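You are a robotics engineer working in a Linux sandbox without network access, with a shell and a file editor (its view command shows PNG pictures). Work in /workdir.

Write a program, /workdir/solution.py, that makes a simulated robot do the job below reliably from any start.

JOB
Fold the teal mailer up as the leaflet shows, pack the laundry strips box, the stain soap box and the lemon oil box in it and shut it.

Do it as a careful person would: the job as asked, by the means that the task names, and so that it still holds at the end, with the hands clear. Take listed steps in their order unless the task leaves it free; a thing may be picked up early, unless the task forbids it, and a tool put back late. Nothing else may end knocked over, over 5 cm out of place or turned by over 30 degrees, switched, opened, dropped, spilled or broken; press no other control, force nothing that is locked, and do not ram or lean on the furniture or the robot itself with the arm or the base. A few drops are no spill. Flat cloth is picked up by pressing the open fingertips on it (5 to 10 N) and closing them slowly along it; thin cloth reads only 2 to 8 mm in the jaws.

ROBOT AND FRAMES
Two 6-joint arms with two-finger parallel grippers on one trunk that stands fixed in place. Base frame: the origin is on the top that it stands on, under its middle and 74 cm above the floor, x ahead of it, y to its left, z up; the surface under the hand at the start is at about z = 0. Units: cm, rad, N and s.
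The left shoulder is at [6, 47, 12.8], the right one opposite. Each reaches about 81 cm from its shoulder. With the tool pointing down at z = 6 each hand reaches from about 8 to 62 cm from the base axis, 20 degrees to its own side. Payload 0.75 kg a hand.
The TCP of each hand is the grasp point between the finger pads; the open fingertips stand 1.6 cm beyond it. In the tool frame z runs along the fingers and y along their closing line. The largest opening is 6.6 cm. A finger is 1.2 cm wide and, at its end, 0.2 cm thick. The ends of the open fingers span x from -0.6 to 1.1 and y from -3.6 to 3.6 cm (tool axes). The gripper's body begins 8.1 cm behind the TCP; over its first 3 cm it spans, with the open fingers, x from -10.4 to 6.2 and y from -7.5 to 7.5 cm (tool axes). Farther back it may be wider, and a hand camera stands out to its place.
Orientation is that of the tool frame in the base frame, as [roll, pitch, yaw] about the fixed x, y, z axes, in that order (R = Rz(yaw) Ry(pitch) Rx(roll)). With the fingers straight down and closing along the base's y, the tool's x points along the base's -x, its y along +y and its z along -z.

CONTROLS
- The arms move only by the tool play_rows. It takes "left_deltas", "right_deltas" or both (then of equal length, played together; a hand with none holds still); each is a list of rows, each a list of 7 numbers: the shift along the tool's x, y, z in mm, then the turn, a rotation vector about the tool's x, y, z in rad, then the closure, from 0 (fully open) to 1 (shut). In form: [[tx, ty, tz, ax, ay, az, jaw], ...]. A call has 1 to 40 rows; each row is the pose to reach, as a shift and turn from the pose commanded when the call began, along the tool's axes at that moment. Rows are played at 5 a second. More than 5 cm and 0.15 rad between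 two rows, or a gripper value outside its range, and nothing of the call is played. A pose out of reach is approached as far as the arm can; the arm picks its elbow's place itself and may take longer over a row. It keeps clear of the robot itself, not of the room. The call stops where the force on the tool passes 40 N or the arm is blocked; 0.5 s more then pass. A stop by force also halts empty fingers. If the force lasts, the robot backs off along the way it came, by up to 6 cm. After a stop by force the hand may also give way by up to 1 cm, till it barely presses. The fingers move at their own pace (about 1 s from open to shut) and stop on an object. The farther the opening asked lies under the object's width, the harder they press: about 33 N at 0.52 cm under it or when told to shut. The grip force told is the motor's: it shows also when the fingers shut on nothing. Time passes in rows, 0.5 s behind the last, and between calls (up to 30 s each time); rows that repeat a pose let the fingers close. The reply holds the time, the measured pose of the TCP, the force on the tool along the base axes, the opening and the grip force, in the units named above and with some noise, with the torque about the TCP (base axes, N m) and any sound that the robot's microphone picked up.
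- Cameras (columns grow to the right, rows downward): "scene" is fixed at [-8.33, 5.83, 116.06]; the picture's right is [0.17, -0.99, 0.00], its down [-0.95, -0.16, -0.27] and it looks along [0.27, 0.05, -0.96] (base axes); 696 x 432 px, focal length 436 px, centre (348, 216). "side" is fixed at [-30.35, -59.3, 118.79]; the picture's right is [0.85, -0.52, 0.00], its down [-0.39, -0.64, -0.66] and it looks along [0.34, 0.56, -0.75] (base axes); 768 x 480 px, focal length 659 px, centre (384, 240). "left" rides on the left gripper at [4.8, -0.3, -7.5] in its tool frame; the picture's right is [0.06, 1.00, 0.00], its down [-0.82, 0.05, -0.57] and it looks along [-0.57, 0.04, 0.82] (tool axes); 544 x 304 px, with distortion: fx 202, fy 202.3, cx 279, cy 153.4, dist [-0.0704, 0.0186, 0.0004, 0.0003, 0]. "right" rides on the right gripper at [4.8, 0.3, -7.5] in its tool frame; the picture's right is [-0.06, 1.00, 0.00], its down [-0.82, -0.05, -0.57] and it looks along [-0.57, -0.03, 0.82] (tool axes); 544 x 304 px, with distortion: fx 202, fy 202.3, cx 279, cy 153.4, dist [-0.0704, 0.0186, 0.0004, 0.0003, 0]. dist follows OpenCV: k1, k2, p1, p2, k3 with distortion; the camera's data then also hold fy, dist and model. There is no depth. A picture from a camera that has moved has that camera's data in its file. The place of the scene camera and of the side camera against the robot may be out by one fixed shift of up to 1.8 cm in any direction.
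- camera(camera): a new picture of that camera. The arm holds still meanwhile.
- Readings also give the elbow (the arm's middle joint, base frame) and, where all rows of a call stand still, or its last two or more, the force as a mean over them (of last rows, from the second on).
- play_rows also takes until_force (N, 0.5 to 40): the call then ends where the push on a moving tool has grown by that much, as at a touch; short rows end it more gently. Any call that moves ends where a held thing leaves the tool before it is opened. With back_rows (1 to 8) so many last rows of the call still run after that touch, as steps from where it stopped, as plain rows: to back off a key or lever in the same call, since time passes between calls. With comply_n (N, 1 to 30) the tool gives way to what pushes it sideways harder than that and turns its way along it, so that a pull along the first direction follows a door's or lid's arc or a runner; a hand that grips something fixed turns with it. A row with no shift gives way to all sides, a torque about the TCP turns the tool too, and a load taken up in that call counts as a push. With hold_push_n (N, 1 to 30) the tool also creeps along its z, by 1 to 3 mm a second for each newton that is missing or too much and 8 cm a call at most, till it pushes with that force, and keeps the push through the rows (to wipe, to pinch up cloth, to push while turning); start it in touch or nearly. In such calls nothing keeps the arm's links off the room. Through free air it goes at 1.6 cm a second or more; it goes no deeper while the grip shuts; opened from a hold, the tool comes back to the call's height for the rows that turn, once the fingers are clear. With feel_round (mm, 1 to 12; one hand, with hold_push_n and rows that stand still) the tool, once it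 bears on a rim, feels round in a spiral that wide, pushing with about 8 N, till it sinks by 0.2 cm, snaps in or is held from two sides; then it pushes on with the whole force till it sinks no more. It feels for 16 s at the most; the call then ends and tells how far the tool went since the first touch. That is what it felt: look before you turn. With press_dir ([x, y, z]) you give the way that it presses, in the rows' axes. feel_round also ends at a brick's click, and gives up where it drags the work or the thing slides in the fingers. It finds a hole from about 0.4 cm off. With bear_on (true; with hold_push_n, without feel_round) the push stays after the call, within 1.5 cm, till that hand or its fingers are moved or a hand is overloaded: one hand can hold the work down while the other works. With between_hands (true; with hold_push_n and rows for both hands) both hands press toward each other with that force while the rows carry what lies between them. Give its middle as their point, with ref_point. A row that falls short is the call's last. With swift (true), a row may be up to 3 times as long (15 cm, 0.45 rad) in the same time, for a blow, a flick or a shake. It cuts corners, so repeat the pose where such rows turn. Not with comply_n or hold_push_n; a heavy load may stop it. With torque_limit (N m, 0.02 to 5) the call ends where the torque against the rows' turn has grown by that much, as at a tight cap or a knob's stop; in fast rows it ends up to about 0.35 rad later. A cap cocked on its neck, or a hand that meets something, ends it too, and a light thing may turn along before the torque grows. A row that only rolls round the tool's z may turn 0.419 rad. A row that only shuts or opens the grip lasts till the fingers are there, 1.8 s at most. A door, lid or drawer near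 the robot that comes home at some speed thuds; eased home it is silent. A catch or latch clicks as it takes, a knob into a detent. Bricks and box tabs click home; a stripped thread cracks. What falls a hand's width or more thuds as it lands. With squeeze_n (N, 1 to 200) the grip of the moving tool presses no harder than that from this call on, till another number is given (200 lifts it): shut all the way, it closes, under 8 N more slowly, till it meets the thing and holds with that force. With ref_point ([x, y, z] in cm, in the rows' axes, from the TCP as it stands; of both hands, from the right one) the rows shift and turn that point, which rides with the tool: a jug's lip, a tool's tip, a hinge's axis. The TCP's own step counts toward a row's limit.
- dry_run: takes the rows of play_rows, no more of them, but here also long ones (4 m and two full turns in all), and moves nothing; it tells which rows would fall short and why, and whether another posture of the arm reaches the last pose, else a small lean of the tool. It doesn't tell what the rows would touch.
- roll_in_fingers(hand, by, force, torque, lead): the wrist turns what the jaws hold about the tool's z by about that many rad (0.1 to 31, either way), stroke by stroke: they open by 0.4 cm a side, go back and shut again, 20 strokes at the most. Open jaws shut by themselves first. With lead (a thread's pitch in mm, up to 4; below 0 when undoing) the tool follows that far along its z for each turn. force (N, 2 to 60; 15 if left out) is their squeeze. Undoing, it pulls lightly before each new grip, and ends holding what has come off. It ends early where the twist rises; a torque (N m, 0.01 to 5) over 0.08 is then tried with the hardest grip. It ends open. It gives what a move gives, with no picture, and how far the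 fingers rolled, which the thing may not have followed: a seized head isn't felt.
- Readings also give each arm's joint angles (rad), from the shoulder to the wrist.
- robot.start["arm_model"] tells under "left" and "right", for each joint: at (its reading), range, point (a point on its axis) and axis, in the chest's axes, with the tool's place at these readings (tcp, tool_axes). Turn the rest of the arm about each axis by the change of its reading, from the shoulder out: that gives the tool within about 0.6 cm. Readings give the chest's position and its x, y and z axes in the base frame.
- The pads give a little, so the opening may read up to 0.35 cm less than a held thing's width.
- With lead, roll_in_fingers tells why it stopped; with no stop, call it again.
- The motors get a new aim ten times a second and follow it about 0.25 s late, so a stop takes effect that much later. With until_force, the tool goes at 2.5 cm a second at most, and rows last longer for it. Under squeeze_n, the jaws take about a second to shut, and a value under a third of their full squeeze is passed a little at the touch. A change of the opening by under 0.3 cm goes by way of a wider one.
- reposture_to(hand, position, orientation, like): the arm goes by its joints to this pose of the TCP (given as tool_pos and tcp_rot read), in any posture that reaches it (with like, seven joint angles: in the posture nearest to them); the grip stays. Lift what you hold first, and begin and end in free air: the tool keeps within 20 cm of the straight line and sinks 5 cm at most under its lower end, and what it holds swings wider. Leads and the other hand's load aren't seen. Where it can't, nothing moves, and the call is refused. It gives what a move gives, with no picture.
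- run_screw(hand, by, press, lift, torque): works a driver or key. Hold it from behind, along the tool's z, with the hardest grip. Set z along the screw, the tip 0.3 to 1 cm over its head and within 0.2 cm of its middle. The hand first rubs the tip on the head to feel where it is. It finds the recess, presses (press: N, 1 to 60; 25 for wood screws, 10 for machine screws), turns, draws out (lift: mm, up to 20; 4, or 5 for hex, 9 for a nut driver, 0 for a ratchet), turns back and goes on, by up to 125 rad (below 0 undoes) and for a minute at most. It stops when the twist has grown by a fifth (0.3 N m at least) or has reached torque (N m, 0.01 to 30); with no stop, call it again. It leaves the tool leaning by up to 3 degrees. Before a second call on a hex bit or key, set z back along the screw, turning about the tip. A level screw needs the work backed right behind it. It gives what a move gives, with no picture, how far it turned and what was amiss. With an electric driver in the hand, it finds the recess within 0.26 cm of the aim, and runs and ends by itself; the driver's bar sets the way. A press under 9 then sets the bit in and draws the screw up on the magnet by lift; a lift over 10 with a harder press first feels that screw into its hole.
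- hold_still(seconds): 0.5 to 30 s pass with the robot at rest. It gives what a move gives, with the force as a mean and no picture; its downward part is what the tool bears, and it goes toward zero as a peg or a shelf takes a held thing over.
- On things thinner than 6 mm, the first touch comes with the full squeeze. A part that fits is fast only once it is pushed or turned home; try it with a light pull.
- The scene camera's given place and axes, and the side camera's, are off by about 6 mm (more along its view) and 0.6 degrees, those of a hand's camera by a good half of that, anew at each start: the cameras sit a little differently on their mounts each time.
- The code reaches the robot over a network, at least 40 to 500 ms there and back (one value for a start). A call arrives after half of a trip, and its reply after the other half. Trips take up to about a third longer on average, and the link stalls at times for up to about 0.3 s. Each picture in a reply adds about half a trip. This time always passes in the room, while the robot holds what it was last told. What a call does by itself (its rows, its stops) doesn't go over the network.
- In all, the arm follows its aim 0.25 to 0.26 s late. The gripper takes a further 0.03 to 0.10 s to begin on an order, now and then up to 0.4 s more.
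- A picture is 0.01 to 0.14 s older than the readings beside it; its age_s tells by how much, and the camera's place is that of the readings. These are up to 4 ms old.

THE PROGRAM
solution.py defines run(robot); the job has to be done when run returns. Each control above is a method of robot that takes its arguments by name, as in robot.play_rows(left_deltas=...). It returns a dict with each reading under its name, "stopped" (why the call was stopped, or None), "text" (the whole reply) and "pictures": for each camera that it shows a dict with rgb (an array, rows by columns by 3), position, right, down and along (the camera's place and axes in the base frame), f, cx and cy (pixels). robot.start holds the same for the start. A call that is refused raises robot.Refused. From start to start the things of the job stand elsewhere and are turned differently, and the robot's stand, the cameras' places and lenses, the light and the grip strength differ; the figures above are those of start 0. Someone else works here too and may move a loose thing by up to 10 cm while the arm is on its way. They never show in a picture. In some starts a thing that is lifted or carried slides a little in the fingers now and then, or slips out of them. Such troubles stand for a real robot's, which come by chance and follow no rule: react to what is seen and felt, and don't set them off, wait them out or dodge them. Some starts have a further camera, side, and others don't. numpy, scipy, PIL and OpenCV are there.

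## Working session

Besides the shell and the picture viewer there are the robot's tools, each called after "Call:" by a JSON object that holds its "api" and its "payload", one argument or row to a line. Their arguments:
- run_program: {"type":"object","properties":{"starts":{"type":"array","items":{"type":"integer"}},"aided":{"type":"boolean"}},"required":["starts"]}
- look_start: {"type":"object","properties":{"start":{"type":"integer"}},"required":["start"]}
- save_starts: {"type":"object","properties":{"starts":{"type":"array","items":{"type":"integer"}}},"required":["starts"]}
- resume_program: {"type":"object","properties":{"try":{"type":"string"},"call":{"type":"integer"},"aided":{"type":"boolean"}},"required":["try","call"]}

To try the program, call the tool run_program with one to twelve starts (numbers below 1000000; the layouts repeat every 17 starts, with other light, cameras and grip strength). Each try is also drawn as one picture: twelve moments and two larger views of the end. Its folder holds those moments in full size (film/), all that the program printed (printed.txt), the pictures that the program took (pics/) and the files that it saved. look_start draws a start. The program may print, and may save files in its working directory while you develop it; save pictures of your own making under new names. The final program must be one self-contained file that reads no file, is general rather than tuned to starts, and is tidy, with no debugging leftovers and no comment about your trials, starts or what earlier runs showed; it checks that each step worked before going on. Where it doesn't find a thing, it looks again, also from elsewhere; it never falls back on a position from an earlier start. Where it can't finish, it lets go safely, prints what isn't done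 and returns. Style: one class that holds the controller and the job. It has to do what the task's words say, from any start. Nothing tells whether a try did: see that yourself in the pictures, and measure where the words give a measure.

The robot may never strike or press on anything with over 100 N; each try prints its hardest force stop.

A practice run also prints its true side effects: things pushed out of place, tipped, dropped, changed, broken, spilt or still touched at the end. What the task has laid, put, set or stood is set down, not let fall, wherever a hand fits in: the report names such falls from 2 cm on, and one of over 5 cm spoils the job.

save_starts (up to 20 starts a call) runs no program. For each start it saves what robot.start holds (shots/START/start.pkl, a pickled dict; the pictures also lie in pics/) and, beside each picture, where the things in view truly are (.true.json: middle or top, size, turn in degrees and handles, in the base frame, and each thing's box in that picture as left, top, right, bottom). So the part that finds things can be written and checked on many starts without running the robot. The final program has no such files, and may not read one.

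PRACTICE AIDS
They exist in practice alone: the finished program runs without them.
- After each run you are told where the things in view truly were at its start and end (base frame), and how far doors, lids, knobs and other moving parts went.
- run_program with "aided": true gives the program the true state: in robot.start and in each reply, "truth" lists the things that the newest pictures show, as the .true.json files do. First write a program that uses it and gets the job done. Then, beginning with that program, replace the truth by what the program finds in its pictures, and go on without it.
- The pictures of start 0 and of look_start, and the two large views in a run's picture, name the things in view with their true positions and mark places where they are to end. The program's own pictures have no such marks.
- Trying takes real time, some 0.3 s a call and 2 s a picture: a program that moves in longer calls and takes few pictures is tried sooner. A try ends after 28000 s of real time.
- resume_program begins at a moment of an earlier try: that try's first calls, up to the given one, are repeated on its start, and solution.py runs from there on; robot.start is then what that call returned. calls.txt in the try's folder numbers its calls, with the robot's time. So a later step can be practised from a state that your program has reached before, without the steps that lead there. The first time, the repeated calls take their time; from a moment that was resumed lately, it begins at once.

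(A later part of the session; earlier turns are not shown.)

```bash
cd /workdir; for r in 040 043 046 047 048 049; do echo "== $r"; cat runs/${r}_start2/log.txt | cut -c1-150; done
```

```text
== 040
2 start M [32.1, 12.0] -91.0  Li=26 Lt=99 Lo=90 F=88 eRF=83 eLF=90 eRB=90 eLB=90 B=90
3  l uvz [-8.52 -1.18  2.46] err [0.08 0.12 0.19] r [ 0.5 -0.4  0.2] F [2. 2. 5.] w 3.84
5 sw M [32.1, 12.0] -91.0  Li=52
6  l uvz [-8.94 -1.23  1.97] err [0.1  0.07 0.02] r [ 0.1 -0.  -0. ] F [1. 1. 2.] w 2.98
8 sw M [32.1, 12.1] -91.0  Li=62
9  l uvz [-9.22 -1.23  2.03] err [0.2  0.07 0.24] r [ 0.2 -0.9  0.6] F [3. 1. 3.] w 2.19
11 sw M [32.1, 12.0] -91.0  Li=83 Lt=84 Lo=89
12  l uvz [-9.9  -1.22  2.14] err [0.15 0.08 0.31] r [ 0.4 -0.6 -0. ] F [1. 1. 5.] w 1.02
14 sw M [32.1, 12.0] -91.0  Li=109 Lt=69
0.82
17 shut M [32.1, 12.0] -91.0  Li=107 Lt=73
20 open M [32.1, 12.0] -91.0  Li=100 Lt=80
23 end M [31.8, 12.1] -90.0  
== 043
2 start M [31.8, 12.1] -90.0  Li=99 Lt=80 Lo=90 B=90 eRF=84 eLF=90 eRB=90 eLB=90 F=88
   3 heard click, click
6 open M [31.8, 12.1] -90.0  eRF=70 eRB=81 F=89
9 out M [31.8, 12.1] -90.0  
12 free M [31.8, 12.1] -90.0  
20 moved M [31.9, 17.1] -89.0  
21 holdwall l uvz [-10.14  -1.44   3.73] err [-0.27 -0.06 -0.07] r [ 0.2  0.2 -0.3] F [2. 2. 1.] w 0.82
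24 ear r uvz [ 6.11 -4.96  3.4 ] err [0.27 0.91 0.04] r [ 0.2 -0.1 -0.4] F [ 9. -3. -1.] w 0.0
25 ear M [31.4, 17.3] -91.0  eRF=166 F=88
29 ear r uvz [5.52 5.39 3.31] err [-0.33 -0.43 -0.04] r [ 0.1 -0.   0.5] F [ 7. -2.  1.] w 0.0
30 ear M [31.9, 17.4] -88.0  eRF=90 eRB=161
34 ears M [31.9, 17.4] -88.0  eRF=72 eRB=86
38 tilt M [32.0, 17.5] -88.0 12 
42 under M [32.2, 17.3] -88.0 1 Rt=9 Ro=15 Ri=8
43  r uvz [17.12 -1.35  9.14] err [ 0.19  0.25 -0.  ] r [ 0.2 -0.1 -0.2] F [ 4. -2.  0.] w 1.1
45 sw M [32.2, 17.2] -88.0  Rt=8 Ro=51 eRF=82 eRB=87 F=84 Ri=7
46  r uvz [12.16 -1.33  8.46] err [0.16 0.26 0.15] r [ 0.1 -0.2 -0.6] F [ 5. -3.  2.] w 5.5
48 sw M [32.2, 17.2] -88.0  Rt=6 Ro=87 B=88 eRF=89 eRB=89 Lid=2 Ri=5
49  r uvz [10.02 -1.33  7.89] err [0.22 0.26 0.08] r [ 0.3 -0.3 -0.4] F [ 7. -4.  1.] w 5.47
51 sw M [32.3, 17.2] -88.0  Rt=26 Ro=90 eRF=90 Lid=0 Ri=12
52  r uvz [ 8.24 -1.24  7.04] err [0.16 0.46 0.35] r [-0.   0.3 -0.5] F [ 6. -2.  2.] w 4.68
54 sw M [32.3, 17.3] -87.0  Rt=79 Ri=10
55  r uvz [ 8.24 -1.49  6.4 ] err [-0.03  0.35  1.07] r [ 0.5  1.  -0.2] F [ 5. -1. -1.] w 4.31
57 sw M [32.3, 17.3] -88.0  Rt=90 Ri=19
58  r uvz [ 8.53 -1.23  3.07] err [0.04 0.46 0.8 ] r [0.7 0.5 0. ] F [0. 1. 5.] w 3.71
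60 sw M [32.3, 17.3] -88.0  Rt=94 Ri=54
61  r uvz [ 9.71 -1.31  2.85] err [-0.22  0.38  1.03] r [ 0.8  1.5 -0.8] F [-6.  2.  4.] w 1.33
63 sw M [32.3, 17.3] -88.0  Rt=70 Ri=110
0.91
66 shut M [32.3, 17.3] -88.0  
   67 heard click, click
67  r uvz [ 9.99 -1.28  1.42] err [0.06 0.42 0.19] r [ 0.7 -0.1  0.2] F [-2.  1. 16.] w 0.94
69 drag M [32.3, 17.2] -88.0  Rt=84 Lid=0 Ri=96
73 open M [32.4, 17.4] -88.0  Lid=-1
81 end M [32.2, 17.0] -88.0  Li=99
== 046
2 start M [32.3, 17.1] -88.0  Li=99 Lt=81 Lo=90 F=85 B=90 eLF=90
9 moved M [34.8, 16.9] -90.0  eRF=90 eRB=90 Ro=90 Rt=82 Ri=98 eLB=90
10 holdwall r uvz [9.84 0.64 4.26] err [-0.06 -0.06 -0.04] r [ 0.2 -0.1 -0.1] F [ 5. -3.  8.] w 0.84
15  l uvz [-5.65  4.35 22.42] err [0.15 0.04 0.33] r [-0.6 -0.6  0.5] F [-2.  1.  3.] w 0.2
17 twist M [35.0, 17.0] -91.0  Lid=1 Tk=40
18  l uvz [-5.75  3.1  20.27] err [0.   0.09 0.5 ] r [ 0.6 -0.5 -0.1] F [-1. -1.  6.] w 0.16
20 twist M [35.0, 17.0] -91.0  Tk=87
21  l uvz [-5.9   3.82 17.89] err [-0.13 -0.11  0.47] r [ 1.  -0.6  0.2] F [-1. -3.  8.] w 0.16
23 twist M [35.0, 17.0] -91.0  Tk=133
28 free M [35.0, 17.0] -91.0  Lid=-0 Tk=70
31 at M [35.0, 17.0] -91.0  Lt=78 Lo=88
38 at M [28.9, 7.9] -90.0  Lt=81 Lo=90
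  hold 0.5 (16, 30, 100)
  tight transit right -0.2
43 hold r uvz [ 2.19 -1.54  0.21] err [ 0.19 -0.04 -0.34] r [ 0.2 -0.5  0.1] F [ 1. -1. 22.] w 0.0
46  l uvz [-12.45   5.75  13.35] err [-0.22  0.26  0.09] r [ 0.3 -0.3  0.1] F [-1.  5. -1.] w 2.44
48 wing M [28.7, 11.4] -79.0  Lid=3 Rt=84 Ri=96
49  l uvz [-5.82  7.31 13.36] err [-0.61  1.17  0.08] r [ 0.7 -0.   1.5] F [-9.  0.  3.] w 4.48
51 wing M [28.5, 11.5] -78.0  B=91 Lid=17 Tk=68 wL=10
52  l uvz [-3.88  9.44 13.6 ] err [-2.03  3.47  0.33] r [ 1.6 -0.6  4.7] F [-19.   6.   6.] w 3.12
54 wing M [29.7, 10.9] -85.0 1 Lid=15 Tk=62 wL=28
55  l uvz [-2.51  7.02 13.26] err [-0.82  1.14  0.01] r [0.3 0.1 1.7] F [-8. -1.  3.] w 0.3
57 wing M [29.6, 10.9] -84.0  Li=95 Lt=84 Lid=13 wL=57
0.0
59 shut M [29.5, 10.9] -84.0  wL=63
63 free M [27.8, 11.5] -74.0  Lt=85 Lo=89 Lid=5 wL=30
69 at M [29.1, 10.0] -68.0  Li=94 Lid=2 Tk=57
Traceback (most recent call last):
  File "solution.py", line 6, in run
    try: exp.go(b)
         ~~~~~~^^^
  File "/workdir/dev/exp.py", line 7, in go
    wing2(b,1)
    ~~~~~^^^^^
  File "/workdir/dev/ops.py", line 238, in wing2
    hold(b,-s,-s*2,-1.5,swept(b,h,pts[::3]),f=17); b.begin(h,[(P-R[:,2]*5,R)]+pts,0)
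                        ~~~~~^^^^^^^^^^^^^^
  File "/workdir/dev/ops.py", line 21, in swept
    S=[spheres(h,q,p[2] if len(p)>2 and p[2] else 0) for p in pts for q in[ik(h,p[0]-p[1]@TIP,p[1])]]; return np.vstack([a[0] for a in S]),np.concaten
       ~~~~~~~^^^^^^^^^^^^^^^^^^^^^^^^^^^^^^^^^^^^^^
  File "/workdir/dev/nav.py", line 14, in spheres
    ax,pt,P,R=axes_points(h,q); S=[P+HULL[:,:3]@R.T,np.linspace(pt[3],pt[2],7)[1:]]; r=[HULL[:,3],np.full(6,3.8)]
              ~~~~~~~~~~~^^^^^
  File "/workdir/dev/lib.py", line 139, in axes_points
    F0=Rz(q[0]); s=SH[h]; e=s+L1*(F0@rv([0,q[1]+E0,0]))[:,2]; F=F0@rv([0,q[1]+q[2],0]); w=e+L2*F[:,2]
          ~^^^
TypeError: 'NoneType' object is not subscriptable

== 047
2 start M [35.0, 17.0] -91.0  Ri=98 Rt=82 Ro=90 Li=99 F=85 B=90 Tk=70 eRF=90 eRB=90 Lo=87 Lt=77
7  l uvz [-12.92   5.83  13.29] err [-0.69  0.45  0.04] r [ 0.2 -0.1  1. ] F [-2.  6. -1.] w 2.4
9 wing M [34.9, 17.0] -90.0  Lid=6 Lo=90 Lt=81 eLF=90 eLB=90 wL=15
10  l uvz [-10.33   5.36  13.36] err [-0.63  0.36  0.11] r [ 0.2 -0.2  0.6] F [-4. -3.  0.] w 4.61
12 wing M [34.7, 17.0] -89.0  Lid=4 wL=76
13  l uvz [-6.66  5.57 13.22] err [-0.19  0.1  -0.03] r [-0.1 -0.1  0.3] F [-3. -5.  0.] w 3.29
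15 wing M [34.8, 17.0] -90.0 1 Lid=-2 Tk=68 wL=135
16  l uvz [-5.4   6.82 13.29] err [-0.31  0.13  0.04] r [-0.3 -0.2  0.5] F [-4. -4.  1.] w 0.71
18 wing M [35.2, 17.0] -91.0 1 F=84 wL=172
0.71
20 shut M [35.2, 17.0] -91.0 1 
24 free M [35.2, 17.0] -91.0  wL=95
31 at M [35.1, 17.0] -91.0  
38 moved M [30.1, 10.1] -89.0  
39 holdwall l uvz [-9.88  0.55  4.19] err [ 0.01 -0.03 -0.11] r [-0.1 -0.1  0.5] F [-3. -1. 10.] w 0.85
42  r uvz [12.8   6.58 13.35] err [0.57 0.95 0.07] r [ 0.   0.3 -1.1] F [-1.  6. -2.] w 2.42
44 wing M [30.0, 10.1] -90.0  Lid=6 wR=10 Lo=88 Lt=77
45  r uvz [10.87  7.08 13.37] err [1.17 1.84 0.07] r [ 0.3  0.2 -2.2] F [ 8. -1.  2.] w 4.57
47 wing M [29.8, 10.1] -91.0 1 wR=34 Lo=87
48  r uvz [ 7.65  7.86 13.29] err [ 1.19  2.14 -0.  ] r [ 0.2 -0.  -2.5] F [ 9. -1.  2.] w 3.24
50 wing M [29.8, 10.1] -91.0 1 B=91 Lid=8 Tk=58 wR=23 Lo=90 Lt=82
51  r uvz [ 5.48  8.1  13.32] err [0.52 0.97 0.07] r [-0.  0. -1.] F [ 6. -2.  3.] w 0.27
53 wing M [30.0, 10.1] -90.0 1 Lid=3 wR=26 Lt=83
0.0
55 shut M [30.0, 10.1] -90.0 1 
59 free M [28.9, 9.8] -95.0  Lid=2 Tk=55 wR=14 Lt=82
68 end M [29.4, 9.9] -92.0  Li=98
== 048
2 start M [35.1, 17.0] -91.0  Li=99 Lt=81 Lo=90 F=85 B=90 Lid=-1 Tk=68 eLF=90 wL=95
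9 moved M [31.3, 10.4] -106.0 1 F=91 eRF=90 eRB=90 Ro=89 Rt=82 Ri=97 eLB=90
10 holdwall l uvz [-9.81 -1.11  6.12] err [-0.61  1.08  1.32] r [ 2.3 -2.4  3.1] F [-8.  0. 30.] w 1.03
13  r uvz [12.41  6.01 13.21] err [0.3  1.1  0.07] r [ 0.3  0.2 -1.2] F [-1.  5. -1.] w 2.71
15 wing M [31.2, 10.3] -106.0  Lid=8 wR=18
16  r uvz [ 9.85  4.7  13.21] err [0.13 0.39 0.05] r [ 0.1  0.2 -0.3] F [ 6. -1.  2.] w 5.12
18 wing M [31.2, 10.2] -106.0  Lid=4 wR=80
19  r uvz [ 6.28  5.13 13.19] err [ 0.06  0.08 -0.1 ] r [ 0.1 -0.2  0.1] F [ 6. -2.  0.] w 3.56
21 wing M [31.2, 10.2] -106.0  Lid=-0 wR=132
22  r uvz [ 4.85  6.59 13.15] err [ 0.07 -0.04 -0.1 ] r [ 0.6 -0.2  0.2] F [10. -3.  2.] w 0.7
24 wing M [31.3, 10.3] -105.0  Lid=-2 wR=172
0.7
26 shut M [31.4, 10.3] -105.0  
30 free M [31.3, 10.2] -105.0  wR=96
40 end M [29.1, 7.1] -68.0  Li=97 Lt=83 Tk=66
43  l uvz [-0.01  5.22 18.94] err [-0.01 -0.1   0.07] r [-0.2 -0.2  0.1] F [ 2.  1. -1.] w 5.5
45 shut M [29.0, 7.0] -68.0  Lid=1 Tk=68
46  l uvz [ 0.22  3.31 18.14] err [ 0.28 -0.65  1.37] r [-0.4 -1.9 -0. ] F [ 1. -1. 10.] w 2.87
48 shut M [29.2, 6.9] -67.0  Lid=12 Tk=115
49  l uvz [ 0.13  0.02 16.52] err [ 0.34 -0.69  1.22] r [-0.3 -1.7 -0.6] F [ 2. -2.  8.] w 2.85
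51 shut M [29.4, 7.0] -68.0  Lid=32
  STOPPED 52 play_rows stopped in row 5 (left hand): the held thing left the tool; the commanded pose is now the measured one [array([-1.24,  0.13,  1
52  l uvz [-0.13 -1.49 13.39] err [0. 0. 0.] r [0. 0. 0.] F [ 0. -0. -0.] w 2.79
54 shut M [31.7, 8.3] -68.0  B=91 Lid=56 Tk=94
55  l uvz [ 0.62 -6.25 10.57] err [ 0.48 -0.08  1.66] r [-0.5 -2.  -0.1] F [ 1. -1.  2.] w 2.72
57 shut M [31.8, 8.1] -67.0  Lid=71 Tk=83
58  l uvz [ 0.48 -8.62 10.14] err [0.72 0.16 1.81] r [-0.4 -2.3  0.1] F [-1. -1. -0.] w 6.58
60 shut M [31.6, 7.8] -67.0  Lid=75 Tk=69
61  l uvz [ 0.2  -8.8   8.37] err [ 0.64 -0.09  1.62] r [-0.6 -2.1 -0.1] F [-1. -0.  5.] w 6.58
63 shut M [31.5, 7.9] -67.0  Lid=85 Tk=66
64  l uvz [ 0.23 -8.78  7.98] err [ 0.54 -0.12  1.23] r [-0.3 -1.8 -1.1] F [ 4. -1. 12.] w 6.58
65 press M [31.5, 7.9] -67.0  Lid=87 Tk=50
68 free M [30.2, 7.8] -63.0  Lid=55 Tk=54
== 049
2 start M [29.1, 7.2] -69.0  Rt=82 Ro=90 Li=97 Lt=83 Lo=90 Tk=66 eRF=90 wR=96 wL=95 B=89 F=92
5  l uvz [-0.05  5.13 18.92] err [-0.05 -0.06  0.07] r [-0.1 -0.2  0. ] F [ 3.  2. -1.] w 5.5
7 shut M [29.0, 7.1] -69.0  Tk=68 Lid=2 Ri=97 eRB=90
8  l uvz [ 0.05  3.42 17.77] err [ 0.11 -0.05  0.59] r [-0.1 -0.6  0.5] F [4. 2. 4.] w 3.8
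10 shut M [29.0, 7.1] -69.0  Tk=112 F=91 Lid=12
11  l uvz [ 0.14  0.1  16.24] err [ 0.19 -0.17  0.69] r [-0.1 -0.9  0.3] F [ 3. -0.  4.] w 3.81
13 shut M [29.0, 7.1] -69.0  Tk=113 B=91 Lid=27
14  l uvz [ 0.12 -2.73 12.18] err [ 0.17 -0.09  0.03] r [ 0.2 -0.6 -0.3] F [ 2. -0.  3.] w 4.09
16 shut M [29.6, 7.4] -69.0  Tk=109 Lid=56
17  l uvz [ 0.05 -3.98 10.61] err [0.04 0.04 0.12] r [ 0.  -0.2 -0.1] F [ 2. -0.  3.] w 3.8
19 shut M [30.0, 7.6] -69.0  Tk=106 Lid=66
20  l uvz [ 0.04 -4.93  8.8 ] err [-0.01 -0.06  0.06] r [ 0.1 -0.  -0.2] F [ 1. -0.  3.] w 3.77
22 shut M [30.1, 7.7] -69.0  Tk=102 Lid=76
23  l uvz [ 0.36 -6.83  9.11] err [0.25 0.26 0.49] r [ 0.4 -1.   0.1] F [-0.  1.  1.] w 6.58
25 shut M [29.8, 7.4] -69.0  Tk=99 Lid=79
26  l uvz [ 0.15 -6.68  7.12] err [0.21 0.19 0.43] r [ 0.4 -0.9  0. ] F [-2. -1. 11.] w 6.58
28 shut M [29.7, 7.4] -69.0  Tk=89 F=89 Lid=91
29  l uvz [ 0.15 -6.61  7.09] err [0.18 0.17 0.4 ] r [ 0.6 -0.8 -0.4] F [-2. -1. 20.] w 6.58
30 press M [29.7, 7.4] -69.0  
34 free M [29.5, 7.7] -69.0  
```

```bash
cd /workdir; for r in 026 027 028 029 031 033; do echo "== $r"; cat runs/${r}_start2/log.txt | cut -c1-150 | head -40; done
```

```text
== 026
1 start M ([25.6, 13.7, 0.2], -99.0, 0) eLF=-2 eLB=73 wL=40
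10 moved M ([25.6, 13.7, 0.2], -99.0, 0) eLF=-2 eLB=73 wL=40
14 hold l uvz [-4.96  0.07  0.81] err [0.04 0.07 0.26] r [ 0.4 -0.3  0.2] F [-7. -4. 21.] w 0.0
   16 right hand out of reach, approached as far as the arm can row 22 (row 22: joint 4, 6 at its end (1 is at the shoulder); short by 0.5 cm and 0.08
16 ear r uvz [11.1   5.2   5.15] err [ 4.73 -1.45  1.18] r [-2.3 -1.8 50.7] F [ 6. -2. -0.] w 0.0
17 ear M ([25.6, 13.6, 0.2], -99.0, 0) F=54 B=53 eLF=-2 eRB=80 eLB=73
22 done M ([25.5, 13.6, 0.2], -99.0, 0) eLF=-2 eLB=73 wL=40
25 hold r uvz [5.05 0.02 0.51] err [ 0.05  0.02 -0.04] r [-0.   0.   0.4] F [ 2. -1. 17.] w 0.0
27 ear l uvz [-6.33 -5.49  3.96] err [0.04 0.03 0.08] r [-0.1 -0.1 -0.1] F [-3. -2. -1.] w 0.0
28 ear M ([26.2, 13.4, 0.2], -101.0, 0) F=53 B=55 eRF=-1 eLF=-4 eRB=39 eLB=72
33 done M ([26.1, 13.4, 0.2], -101.0, 0) eLF=-4 eLB=72 wL=40
== 027
1 start M [22.3, 14.1] -103.0  F=70 B=52 eLF=-1
10 moved M [26.9, 10.9] -91.0  
14 hold l uvz [-5.11 -0.04  0.81] err [-0.11 -0.04  0.26] r [ 0.1 -0.3 -0.2] F [-10.  -5.  21.] w 0.0
16 ear r uvz [6.37 6.73 4.  ] err [0.01 0.02 0.03] r [ 0.   0.1 -0. ] F [ 6. -4. -1.] w 0.0
17 ear M [27.0, 10.8] -91.0  eRB=151
20 ear r uvz [ 6.44 -5.19  3.89] err [0.07 0.35 0.01] r [ 0.2  0.1 -0.2] F [ 6. -2.  0.] w 0.0
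21 ear M [27.0, 10.8] -91.0  F=60 eRB=77 eRF=146
26 done M [27.0, 10.8] -91.0  
29 hold r uvz [5.55 1.41 0.53] err [ 0.55  1.41 -0.02] r [-0.1  0.1 -1.5] F [ 4.  2. 16.] w 0.0
31 ear l uvz [-6.44  6.84  4.01] err [-0.07  0.13  0.04] r [0.2 0.1 0.2] F [-4. -2. -0.] w 0.0
32 ear M [26.9, 10.9] -91.0  F=72 B=54 eLB=160 eRF=75
35 ear l uvz [-6.47 -5.32  3.89] err [-0.11  0.08  0.04] r [ 0.  -0.1 -0.2] F [-4. -1. -0.] w 0.0
36 ear M [26.9, 11.0] -91.0  F=74 eLF=155 eLB=83 eRF=73
41 done M [26.6, 11.0] -92.0  eLF=79
== 028
1 start M [26.6, 10.9] -91.0  F=73 B=54 eRB=77 eRF=73 eLB=82 eLF=78
5 down l uvz [-21.95  -0.31   0.35] err [-0.15 -0.31  0.05] r [-0.5  0.3 -0.1] F [-5. -7. 31.] w 6.53
grip 16.4
7 top 6.5 l uvz [-19.97   0.33   3.64] err [-0.05  0.33  0.72] r [ 1.6 -0.6  1.4] F [-7. -5. 30.] w 5.39
  STOPPED 8 play_rows stopped in row 4 (left hand): the held thing left the tool; the commanded pose is now the measured one
11 rel M [26.2, 10.2] -93.0  F=68 Li=20 Lt=-1
13 lifted M [26.2, 10.2] -93.0  
  hold 1.4 (24, -30, 100)
16 hold r uvz [ 4.3  -0.06  0.28] err [ 0.3  -0.06 -0.27] r [-0.8 -0.6  0.1] F [ 2.  1. 16.] w 0.0
20  l uvz [-17.63   0.1    9.5 ] err [-0.2   0.1   0.03] r [0.3 0.  0.3] F [-1. -1. -2.] w 1.08
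22 sw M [26.3, 10.3] -93.0  Li=52 Lt=12 Lo=29
23  l uvz [-10.13   0.11   9.53] err [0.03 0.21 0.08] r [ 0.4 -0.2  0.2] F [-3. -2.  1.] w 6.55
25 sw M [26.3, 10.3] -93.0  F=67 eLF=85 Li=60 Lo=79
26  l uvz [-6.39  0.06  9.5 ] err [1.69 0.16 2.55] r [ 1.7 -3.8  0.8] F [ 1. -4. 32.] w 4.73
28 sw M [26.3, 10.3] -93.0  B=55 eLB=104 eLF=106 Li=58 Lo=96
  STOPPED 29 play_rows stopped in row 5 (left hand): the force on the tool passed its limit at 40 N (the readings are from after the stop); the comman
29  l uvz [-5.58  0.1   9.49] err [0. 0. 0.] r [0. 0. 0.] F [-2. -2.  4.] w 4.65
31 sw M [26.3, 10.3] -93.0  F=64 B=56 eLB=116 eLF=128 Li=48 Lt=9 Lo=103
  STOPPED 32 play_rows stopped in row 6 (left hand): the force on the tool passed its limit at 46 N (the readings are from after the stop); the comman
32  l uvz [-5.41  0.16  9.09] err [0. 0. 0.] r [0. 0. 0.] F [-0.  1.  4.] w 3.98
34 sw M [26.3, 10.3] -93.0  F=61 eLB=121 eLF=126 Li=54 Lt=11 Lo=104
  STOPPED 35 play_rows stopped in row 7 (left hand): the force on the tool passed its limit at 47 N (the readings are from after the stop); the comman
35  l uvz [-5.8   0.26  8.31] err [0. 0. 0.] r [0. 0. 0.] F [1. 1. 4.] w 1.68
37 sw M [26.3, 10.3] -93.0  F=58 eLB=123 eLF=125 Li=60 Lt=13
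0.0
40 shut M [26.3, 10.3] -93.0  F=57 B=56 eLB=130 eLF=131 Li=56 Lt=11 Lo=107
44 open M [26.3, 10.3] -93.0  F=55 B=53 eLB=82 eLF=78 Li=34 Lt=1
49 end M [26.3, 10.3] -93.0  Lo=58
== 029
2 start M [22.1, 14.4] -103.0  F=56 B=58
8 free M [23.0, 14.3] -103.0  
11 hold r uvz [20.21 -3.05  0.62] err [ 0.21 -0.05  0.07] r [ 0.3 -0.4  0.3] F [ 6. -0. 19.] w 0.0
15  l uvz [ 1.91 -0.55 22.38] err [-0.09  0.11  0.05] r [0.6 0.1 0.1] F [2. 3. 2.] w 6.56
17 100 M [23.0, 14.3] -103.0  B=98 Lid=2
  STOPPED 18 play_rows stopped in row 11 (left hand): the force on the tool passed its limit at 49 N (the readings are from after the stop); the comma
18  l uvz [ 2.51 -3.98 10.64] err [0. 0. 0.] r [0. 0. 0.] F [2. 3. 2.] w 4.71
20 140 M [26.6, 12.7] -112.0  F=27 B=139 eRB=-6 Tk=-53 Lid=5
  STOPPED 21 play_rows stopped in row 6 (left hand): the force on the tool passed its limit at 40 N (the readings are from after the stop); the comman
21  l uvz [ 3.97 -5.28  8.6 ] err [0. 0. 0.] r [0. 0. 0.] F [-0.  1.  3.] w 3.83
23 152 M [30.2, 10.9] -108.0  B=144 eRB=-17 Tk=-63 Lid=14
24  l uvz [ 1.72 -9.54  4.  ] err [0.55 0.33 1.1 ] r [ 1.4 -1.4 -0.7] F [1. 1. 5.] w 2.1
26 162 M [32.2, 12.3] -104.0  B=145 Tk=-95 Lid=40
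27  l uvz [  2.9  -11.36   2.96] err [0.57 0.46 1.14] r [ 1.3 -1.3 -0.4] F [2. 2. 7.] w 2.11
29 170 M [32.1, 12.3] -104.0 3 F=18 Tk=-101 Lid=44
30  l uvz [  2.84 -11.62   2.07] err [0.54 0.22 1.07] r [ 1.  -1.1 -0.4] F [-1.  0.  7.] w 2.11
32 176 M [32.0, 12.3] -104.0 12 F=14 Tk=-110 Lid=45
39 end M [29.9, 12.2] -113.0  eLB=-8 Tk=-48
  hold -0.9 (8, -30, 220)
42 hold r uvz [6.45 1.27 2.72] err [-0.55 -1.23  2.17] r [-0.3  2.3  1.4] F [10. -3. 27.] w 0.0
   47 left hand out of reach, approached as far as the arm can row 3 (row 3: the arm can't take that pose from this posture; short by 0.6 cm and 0.017
49  l uvz [ 0.98 -3.83  6.9 ] err [ 0.98 -2.33  3.6 ] r [37.3 -3.3 -0.1] F [-5. -8.  6.] w 3.78
51 140 M [33.3, 17.1] -112.0 7 Ro=7 F=-0 B=147 eRF=7 eRB=-23 Tk=-78 wR=-0 Lid=50
52  l uvz [ 7.   -4.19  6.66] err [ 1.2  -1.98  4.25] r [37.4 -4.3 -0.2] F [-5. -7. 11.] w 3.78
54 155 M [33.3, 17.1] -112.0 4 Ro=5 eRF=4 eRB=-22 Tk=-90
55  l uvz [ 7.24 -3.56  6.4 ] err [ 1.44 -1.62  4.65] r [37.5 -4.8 -0. ] F [-4. -4. 12.] w 3.78
57 165 M [33.3, 17.1] -112.0 3 eRF=3 Tk=-98
58  l uvz [ 7.06 -2.82  6.21] err [ 1.25 -1.03  5.09] r [38.3 -4.7  0.1] F [-6. -5. 15.] w 3.74
60 174 M [33.3, 17.1] -113.0 1 Ro=2 eRF=2 Tk=-105
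66 end M [31.9, 17.1] -118.0  F=10 eLB=-13 Tk=-42 Lid=28
== 031
2 start M [23.0, 14.2] -103.0  B=60 F=27 Lid=-3
  hold 1.6 (32, 30, 320)
5 hold r uvz [7.21 2.73 0.23] err [ 0.21  0.23 -0.32] r [-0.  -0.5 -0.1] F [ 1. -1. 15.] w 0.0
11  l uvz [-2.19 -2.02  3.27] err [ 0.31 -0.53 -0.02] r [-0.6 -0.  -0.4] F [-3. -6.  6.] w 3.79
13 140 M [23.9, 14.1] -107.0  B=58 F=126 Lid=0
14  l uvz [-1.87 -2.6   3.06] err [ 0.4  -0.65  0.65] r [-0.1 -0.4 -1.4] F [-15. -20.  28.] w 3.91
16 155 M [24.1, 14.0] -108.0  F=132 eRF=-18
  STOPPED 17 play_rows stopped in row 2 (left hand): the force on the tool passed its limit at 40 N (the readings are from after the stop); the comman
17  l uvz [-1.81 -2.72  3.12] err [0. 0. 0.] r [0. 0. 0.] F [-3. -4.  3.] w 4.19
19 165 M [24.2, 14.0] -108.0  F=131 eRF=-9
  STOPPED 20 play_rows stopped in row 4 (left hand): the force on the tool passed its limit at 40 N (the readings are from after the stop); the comman
20  l uvz [-1.6  -1.71  3.02] err [0. 0. 0.] r [0. 0. 0.] F [-1. -2.  6.] w 4.26
22 174 M [24.9, 13.4] -111.0  eLF=-1 F=134
28 end M [26.0, 13.1] -115.0  B=60 F=70 Lid=-2
== 033
2 start M [26.6, 12.9] -115.0  F=92 eLF=-39 B=59
11 moved M [27.2, 11.1] -90.0  F=93
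15 hold l uvz [-14.06  -0.14   0.88] err [-0.06 -0.14  0.33] r [ 0.  -0.3  0.2] F [-9. -7. 30.] w 0.0
17 ear r uvz [6.13 6.65 3.74] err [ 0.02 -0.07  0.04] r [ 0.1 -0.   0.1] F [ 6. -2.  0.] w 0.0
18 ear M [27.4, 10.9] -90.0  Lt=1 F=92 eRB=157 B=56 Lid=-0 Ro=2
  STOPPED 21 play_rows stopped in row 21 (left hand): the force on the tool passed its limit at 48 N (the readings are from after the stop); the comma
21 ear r uvz [11.47 -1.37  2.74] err [0. 0. 0.] r [0. 0. 0.] F [-5.  1. -1.] w 0.0
22 ear M [29.3, 12.4] -87.0  eRB=81 Ri=1 Ro=-0 eRF=53
28 done M [30.1, 15.0] -86.0  F=91 Rt=10 Ro=-3
31 hold r uvz [14.06 -0.06  0.61] err [ 0.06 -0.06  0.06] r [-0.5 -0.1 -0.2] F [ 5. -2. 19.] w 0.0
33 ear l uvz [-6.12  6.94  3.77] err [-0.02  0.1   0.08] r [ 0.2 -0.1  0.1] F [-3. -3.  1.] w 0.0
34 ear M [30.1, 15.0] -86.0  eLB=164 B=55 Rt=1 Ro=-0 eRF=26
37 ear l uvz [-7.92 -4.59  2.87] err [-1.86  0.38 -0.48] r [-0.5  2.4 -0.3] F [-25.  -7.   7.] w 0.0
38 ear M [31.4, 12.0] -79.0 1 Lo=-2 F=92 eLF=80 eLB=85
44 done M [31.2, 13.3] -85.0  Lo=-0 F=91 eLF=41 Rt=-0
```

```bash
cd /workdir; head -12 runs/005_start2/calls.txt | cut -c1-260; head -8 runs/005_start2/log.txt | cut -c1-200; cat dev/old1.py | head -40 | cut -c1-220; for r in 020 021 022 023 024 025; do echo == $r; head -30 runs/${r}_start2/log.txt | cut -c1-140; done
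```

```text
1 1.4 s play_rows
2 4.3 s play_rows
3 5.5 s play_rows
4 6.7 s play_rows
5 10.5 s play_rows
6 12.0 s play_rows
7 12.1 s camera
8 14.1 s reposture_to
9 16.5 s reposture_to
10 16.5 s camera
11 18.5 s play_rows
12 18.6 s camera
3  l p [18.59 17.17  2.6 ] err [ 0.32 -0.26  0.6 ] rerr [-0.75 -0.57  0.05] F [-0.3 -0.6  2.2] w 6.61
time_s: 6.7
left_tool_pos: [18.64, 17.11, 1.86]
left_tcp_rot: [-3.129, 0.016, 2.768]
left_force: [-2.2, 2.8, 14.3]
left_mean force: [-0.67, 0.64, 5.75]
left_wrist_torque: [-0.17, 0.2, -0.09]
left_grip_width: 6.54
from ctl import *
def edge(b,h,H,d,Lp,slant=0,t0=1.9,top=55,cl=1.5,f=10):
    """H hinge point (u,v), d outward"""
    b.frame_m(); M=b.M; H=b.W(*H,0.15); d=M@A(*d,0); ax=np.cross(d,UP)
    z=rv(d*rad(slant))@-UP; R=min((frame(z,s*d) for s in(1,-1)),key=lambda R:abs(ik(h,H,R)[5])); R=rv(-ax*rad(t0))@R
    zc=0.6*abs(np.sin(rad(slant)))+0.15+0.15
    P=H+d*(Lp+0.3-3.3); P[2]=zc
    b.go(h,P+5*UP,R,6.6); b.to(h,P+0.8*UP); b.to(h,P,F=A(0,0,-f),step=0.3); b.ts(h,'down'); b.look('down',(h,))
    dz=b.now(h)[0][2]-P[2]; P=P-d*0.4
    b.path(h,[(P,R,6.6-cl)]*3,F=A(0,0,-f)); b.ts(h,'shut'); b.log(b.last[h+'_gripper_force'])
    t=0
    for th in(9,18,33,top):
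        b.path(h,[(H+rv(ax*rad(a))@(P-H),rv(ax*rad(a))@R) for a in np.arange(t+3,th+.1,3)],F=A(0,0,-f)); t=th; b.ts(h,f'{th}'); b.log(b.last[h+'_gripper_force']); b.look(f'{th}',(h,))
        if b.last[h+'_gripper_force']<2: b.to(h,b.aim[h][0]+4*UP); return False
    b.path(h,[(H+rv(ax*rad(a))@(P-H)+UP*dz,rv(ax*rad(a))@R) for a in np.arange(top,top-28,-4)]); b.to(h,w=6.6)
    b.by(h,-b.aim[h][1][:,2]*6); b.look('rel',(h,'scene')); return True
def pinchfold(b,h,H0,d0,name,tops,Lp=6.9,r=3.5,slant=0):
    def setup():
        b.look('rest',(h,)); b.frame_m(); M=b.M; H=b.W(*H0,0.15); d=M@A(*d0,0); ax=np.cross(d,UP)
        z=rv(UP*rad(slant))@-d; R0=min((frame(z,s*UP) for s in(1,-1)),key=lambda R:abs(ik(h,H,rv(ax*1.5)@R)[5]))
        return H,d,ax,z,R0,b.T['teal mailer '+name]['now']
    first=True
    for top in tops:
        H,d,ax,z,R0,th=setup()
        at=lambda th,r=r:(H+rv(ax*rad(th))@(d*r)+0.1*UP,rv(ax*rad(th))@R0)
        if th<42:
            t=46; R=at(t)[1]; n=rv(ax*rad(t))@UP; E=at(th,Lp)[0]+n*0.7; zt=R[:,2]
            if first: b.go(h,E-zt*3+3*UP,R,2.6)
            b.to(h,E-zt*1.5,R,2.6); b.to(h,E+zt*2.5); b.path(h,[(*at(t,Lp-2.5),0)]); b.jaws(h,0); rr=Lp-2.5
        else: t=th; rr=r; b.to(h,*at(th,rr)); b.jaws(h,0)
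        first=False
        b.path(h,[at(x,rr) for x in np.linspace(t,top,12)[1:]]); b.ts(h,f'top{top}'); b.log(b.last[h+'_wrist_torque']); b.look(f'top{top}',('scene',))
        th=0.7*(top-25)+4
        b.path(h,[at(t,rr) for t in np.linspace(top,th,6)[1:]]); b.jaws(h,3.5)
    b.to(h,*at(th,9)); setup()
def go(b):
    pinchfold(b,'left',(-3,-6.4),(0,-1),'front wall',(90,105,120,135))
    b.call('hold_still',seconds=30); b.look('wait',('left',))
== 020
1 rest M ([25.8, 13.9, 0.2], -104.0, 0) F=21
8 top90 l uvz [-2.84 -6.41  4.78] err [ 0.16 -0.01  0.13] r [ 0.4 -0.1 -0.4] F [-2. -2.  0.] w 0.19
[-0.33, -0.24, -0.09]
9 top90 M ([26.0, 13.4, 0.5], -105.0, 2) F=85 B=2
12 rest M ([25.8, 13.9, 0.2], -104.0, 0) F=41
17 top105 l uvz [-2.91 -5.17  4.66] err [0.09 0.09 0.16] r [ 0.2 -0.5 -0.2] F [-2. -3.  0.] w 0.19
[-0.24, -0.19, -0.01]
18 top105 M ([26.1, 13.5, 0.3], -104.0, 1) F=102 B=1
21 rest M ([26.0, 14.0, 0.2], -104.0, 0) F=51
24 top120 l uvz [-2.95 -4.6   3.34] err [0.05 0.05 0.06] r [-0.1 -0.3 -0.1] F [-2. -3.  0.] w 0.23
[-0.19, -0.2, 0.0]
25 top120 M ([26.2, 13.4, 0.3], -105.0, 1) F=118 B=1
28 rest M ([26.0, 13.7, 0.2], -104.0, 0) F=59
31 top135 l uvz [-2.97 -3.93  2.76] err [ 0.03 -0.    0.03] r [ 0.1 -0.4 -0.3] F [-2. -3.  1.] w 0.18
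[-0.17, -0.2, 0.07]
32 top135 M ([26.2, 13.3, 0.2], -105.0, 1) F=133
36 rest M ([26.1, 13.5, 0.2], -104.0, 0) F=68
38 wait M ([26.1, 13.5, 0.2], -104.0, 0) F=68
== 021
2 start M ([25.8, 13.9, 0.2], -104.0, 0) F=21
8 pinched M ([26.2, 13.6, 0.2], -103.0, 0) F=57
12 hold r uvz [ 0.21 10.08  0.27] err [ 0.21 -0.22 -0.28] r [-1.  -0.3 -0.2] F [ 8. -3. 14.] w 0.0
13 35 l uvz [-3.09 -5.36 11.33] err [-0.09 -0.26 -0.13] r [-0.5  0.2  0.4] F [-4. -4. -1.] w 0.19
13  r uvz [ 0.22 10.2   0.28] err [ 0.22 -0.1  -0.27] r [-1.  -0.2 -0.3] F [ 6. -2. 14.] w 0.0
15 35 M ([27.2, 13.2, 3.7], -103.0, 33) F=44 B=32
16 70 l uvz [-3.24  1.95 16.39] err [-0.24 -0.18  0.11] r [-0.3  0.1  0.6] F [-5. -6.  2.] w 0.2
16  r uvz [ 0.22 10.33  0.27] err [ 0.22  0.03 -0.28] r [-1.  -0.2 -0.4] F [ 5. -1. 13.] w 0.0
18 70 M ([30.3, 12.5, 6.1], -102.0, 68) F=26 B=68
19 108 l uvz [-3.51 11.44 16.48] err [-0.51 -0.04  0.21] r [-0.7  0.3  0.9] F [-7. -9.  2.] w 0.18
19  r uvz [ 0.21 10.42  0.25] err [ 0.21  0.12 -0.3 ] r [-1.1 -0.3 -0.5] F [ 5. -1. 13.] w 0.0
21 108 M ([34.4, 11.5, 6.3], -102.0, 106) F=4 B=106
24 left M ([34.6, 11.0, 6.4], -102.0, 104) F=4 B=104
25  l uvz [-3.1  15.11 15.07] err [-0.1   0.11  0.54] r [ 0.4 -0.3  0.7] F [-2. -4.  5.] w 0.2
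26 125 M ([36.4, 10.6, 5.6], -102.0, 122) F=-12 B=122
27  l uvz [-3.02 22.71 11.43] err [-0.02  0.1   0.45] r [ 0.4 -0.2  0.1] F [1. 5. 3.] w 6.62
29 open M ([38.7, 10.1, 4.9], -104.0, 143) F=8 B=136 Lid=8 eLB=-1
30  l uvz [-3.05 25.28  7.96] err [-0.05  0.61  0.71] r [ 1.1 -0.6  0.8] F [-2. -2.  5.] w 6.57
31 150 M ([39.9, 9.8, 4.9], -103.0, 167) Lo=-1 F=19 B=139 Lid=28 eLB=-4
32  l uvz [-2.99 26.04  5.12] err [0.01 0.56 0.58] r [ 1.1 -0.6  0.4] F [-0. -1.  2.] w 6.54
33 160 M ([40.6, 9.5, 4.6], -103.0, 174) F=17 B=140 Lid=46 eLB=-7
34  l uvz [-3.03 26.26  3.7 ] err [-0.03  0.53  0.85] r [ 1.2 -0.8  0.6] F [1. 2. 8.] w 6.55
35 166 M ([40.9, 9.4, 4.1], -103.0, 164) B=142 Lid=54 eLB=-11
38 back M ([30.7, 11.7, 6.5], -102.0, 85) F=5 B=85 Lid=22
== 022
2 start M ([25.8, 13.9, 0.2], -104.0, 0) F=21
8 130 M ([26.2, 13.5, 0.2], -104.0, 0) F=129
11 rest M ([25.7, 13.6, 0.2], -105.0, 0) F=65
15 130 dwell M ([25.9, 13.3, 0.2], -105.0, 0) F=129
18 rest M ([25.7, 13.6, 0.2], -105.0, 0) F=66
22  l uvz [-2.95 -0.37  2.56] err [ 0.05 -0.14 -0.17] r [-0.1  0.2 -0. ] F [-2. -2.  1.] w 5.8
24 top145 M ([29.5, 12.2, 0.2], -107.0, 0) F=79
27 rest M ([29.2, 12.3, 0.2], -107.0, 0) F=72
31  l uvz [-2.87  0.24  1.95] err [ 0.13 -0.01  0.02] r [-0.   0.  -0.2] F [-2. -4.  1.] w 5.84
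33 top158 M ([33.4, 11.1, 0.2], -111.0, 0) F=80
36 rest M ([32.7, 11.3, 0.2], -111.0, 0) F=72
40  l uvz [-2.9   0.54  1.04] err [ 0.1  -0.    0.07] r [-0.  -0.   0.1] F [-1. -4.  1.] w 5.84
42 top172 M ([37.0, 10.1, 0.2], -120.0, 0) F=81
45 rest M ([36.2, 10.4, 0.2], -120.0, 0) F=71
== 023
2 start M ([25.8, 13.9, 0.2], -104.0, 0) F=21
  STOPPED 5 play_rows stopped in row 8 (left hand): the force on the tool passed its limit at 47 N (the readings are from after the stop); t
8 pinched M ([27.0, 13.0, 0.2], -103.0, 0) F=53
12 hold r uvz [ 1.01 10.04  0.27] err [ 0.01 -0.26 -0.28] r [-0.7 -0.2 -0.2] F [ 3.  1. 12.] w 0.0
16  l uvz [-2.17 10.87 16.49] err [-0.17  0.2   3.55] r [ 1.2 -2.8  2.7] F [-6. -4. 29.] w 0.37
17 128 M ([34.4, 10.8, 6.5], -101.0, 93) F=37 B=93
18  l uvz [-2.15 10.33 13.69] err [-0.15  0.07  2.86] r [-0.7 -1.7  2.9] F [-5. -6. 24.] w 1.61
19 140 M ([33.2, 11.1, 6.5], -101.0, 82) F=86 B=82
22 down M ([28.6, 12.2, 0.2], -100.0, 0) F=52 B=43
23  l uvz [-1.16 -3.88  4.7 ] err [0.84 0.92 1.77] r [ 1.2 -3.3  1.5] F [-1.  4. 18.] w 0.23
25 120 M ([28.5, 11.2, 0.2], -100.0, 0) F=119 B=43
26  l uvz [-1.35 -3.62  3.64] err [0.65 0.4  1.34] r [ 0.3 -2.6  1.2] F [ 0.  2. 14.] w 0.23
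28 138 M ([27.5, 11.5, 0.2], -101.0, 0) F=138 B=42 eRF=-3 eLF=-3
34 end M ([28.7, 10.8, 0.2], -99.0, 0) eLF=-1
== 024
2 start M ([25.8, 13.9, 0.2], -104.0, 0) F=21
9 pinched M ([21.7, 15.0, 0.1], -103.0, 0) F=56
13 hold r uvz [ 8.2  16.74  0.31] err [ 0.2  -0.26 -0.24] r [-0.6 -0.4 -0.3] F [ 3. -0. 13.] w 0.0
14  l uvz [ 2.02  1.5  16.59] err [ 0.02 -0.38  0.31] r [-0.6 -0.3  0.8] F [-6. -7.  4.] w 0.2
16 70 M ([25.6, 13.8, 6.1], -102.0, 66) F=25 B=66
17  l uvz [ 1.68  9.61 17.32] err [-0.32  0.28  0.52] r [-0.2 -0.4  1.5] F [-6. -4.  6.] w 0.2
19 100 M ([29.1, 13.1, 6.5], -102.0, 99) Ro=1 F=4 B=99
20  l uvz [ 1.46 14.67 15.51] err [-0.54  0.3   0.49] r [ 0.2 -0.2  1.4] F [-5. -3.  4.] w 0.2
22 120 M ([31.2, 12.6, 5.8], -102.0, 120) F=-5 B=119
25  l uvz [ 1.79 16.83 14.06] err [-0.21  0.23  0.51] r [ 0.3 -0.3  0.7] F [-3. -5.  4.] w 0.19
26 130 M ([32.0, 12.1, 5.2], -103.0, 129) F=-9 B=129
27  l uvz [ 1.75 19.   12.29] err [-0.25  0.16  0.9 ] r [ 0.3 -0.5  1. ] F [-5. -5.  8.] w 0.18
28 142 M ([32.8, 11.9, 4.6], -103.0, 140) Ro=-2 Lo=-2 F=-12 B=137 Lid=2
31 down M ([22.1, 14.5, 0.2], -103.0, 0) F=57 B=58
32  l uvz [ 2.23 -3.74  4.23] err [0.23 0.61 0.53] r [ 0.8 -1.   0.7] F [-1.  1.  7.] w 0.22
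34 120 M ([22.6, 14.0, 0.2], -103.0, 0) F=118 B=59
35  l uvz [ 2.14 -2.99  3.31] err [0.14 0.36 0.41] r [ 0.4 -1.   0.2] F [-2. -2.  6.] w 0.22
37 138 M ([22.2, 14.1, 0.2], -103.0, 0) F=137 B=52 eRF=-2 eLF=-2
43 end M ([22.2, 14.0, 0.2], -103.0, 0) eLF=-1
== 025
3 start M ([22.3, 14.1, 0.2], -103.0, 0) eLF=-1
7 hold l uvz [-5.49 -0.05  0.81] err [ 0.01 -0.05  0.26] r [ 0.3 -0.2 -0.2] F [-8. -6. 23.] w 0.0
9 ear r uvz [13.65  6.47  4.13] err [ 7.28 -0.25  0.17] r [10.7 16.3 61.2] F [ 1.  0. -1.] w 0.0
10 ear M ([22.5, 13.9, 0.2], -102.0, 0) F=70 B=56 eLF=-1 eRB=44
13 ear r uvz [ 6.36 -5.09  3.93] err [-0.    0.36  0.07] r [ 0.2 -0.  -0.1] F [ 7.  0. -2.] w 0.0
14 ear M ([22.5, 13.9, 0.2], -102.0, 0) F=59 B=59 eRF=149 eLF=-2 eRB=19
20 done M ([22.5, 13.9, 0.2], -102.0, 0) eLF=-2
23 hold r uvz [5.6  1.15 0.51] err [ 0.1   1.15 -0.04] r [ 0.4 -0.2 -1. ] F [ 3.  1. 17.] w 0.0
25 ear l uvz [-6.43  6.8   3.99] err [-0.07  0.09  0.03] r [ 0.1 -0.1  0.1] F [-3. -2.  0.] w 0.0
26 ear M ([22.5, 14.0, 0.2], -102.0, 0) F=68 B=56 eRF=78 eRB=19 eLB=159
29 ear l uvz [-13.85  -9.4    3.37] err [-7.49 -3.95 -0.49] r [18.5 -0.2  4.2] F [ 1. -0.  3.] w 0.0
30 ear M ([22.5, 14.0, 0.2], -102.0, 0) F=70 B=53 eRF=76 eLF=4 eRB=19
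36 done M ([22.4, 13.9, 0.2], -102.0, 0) eLF=1 eLB=82
```

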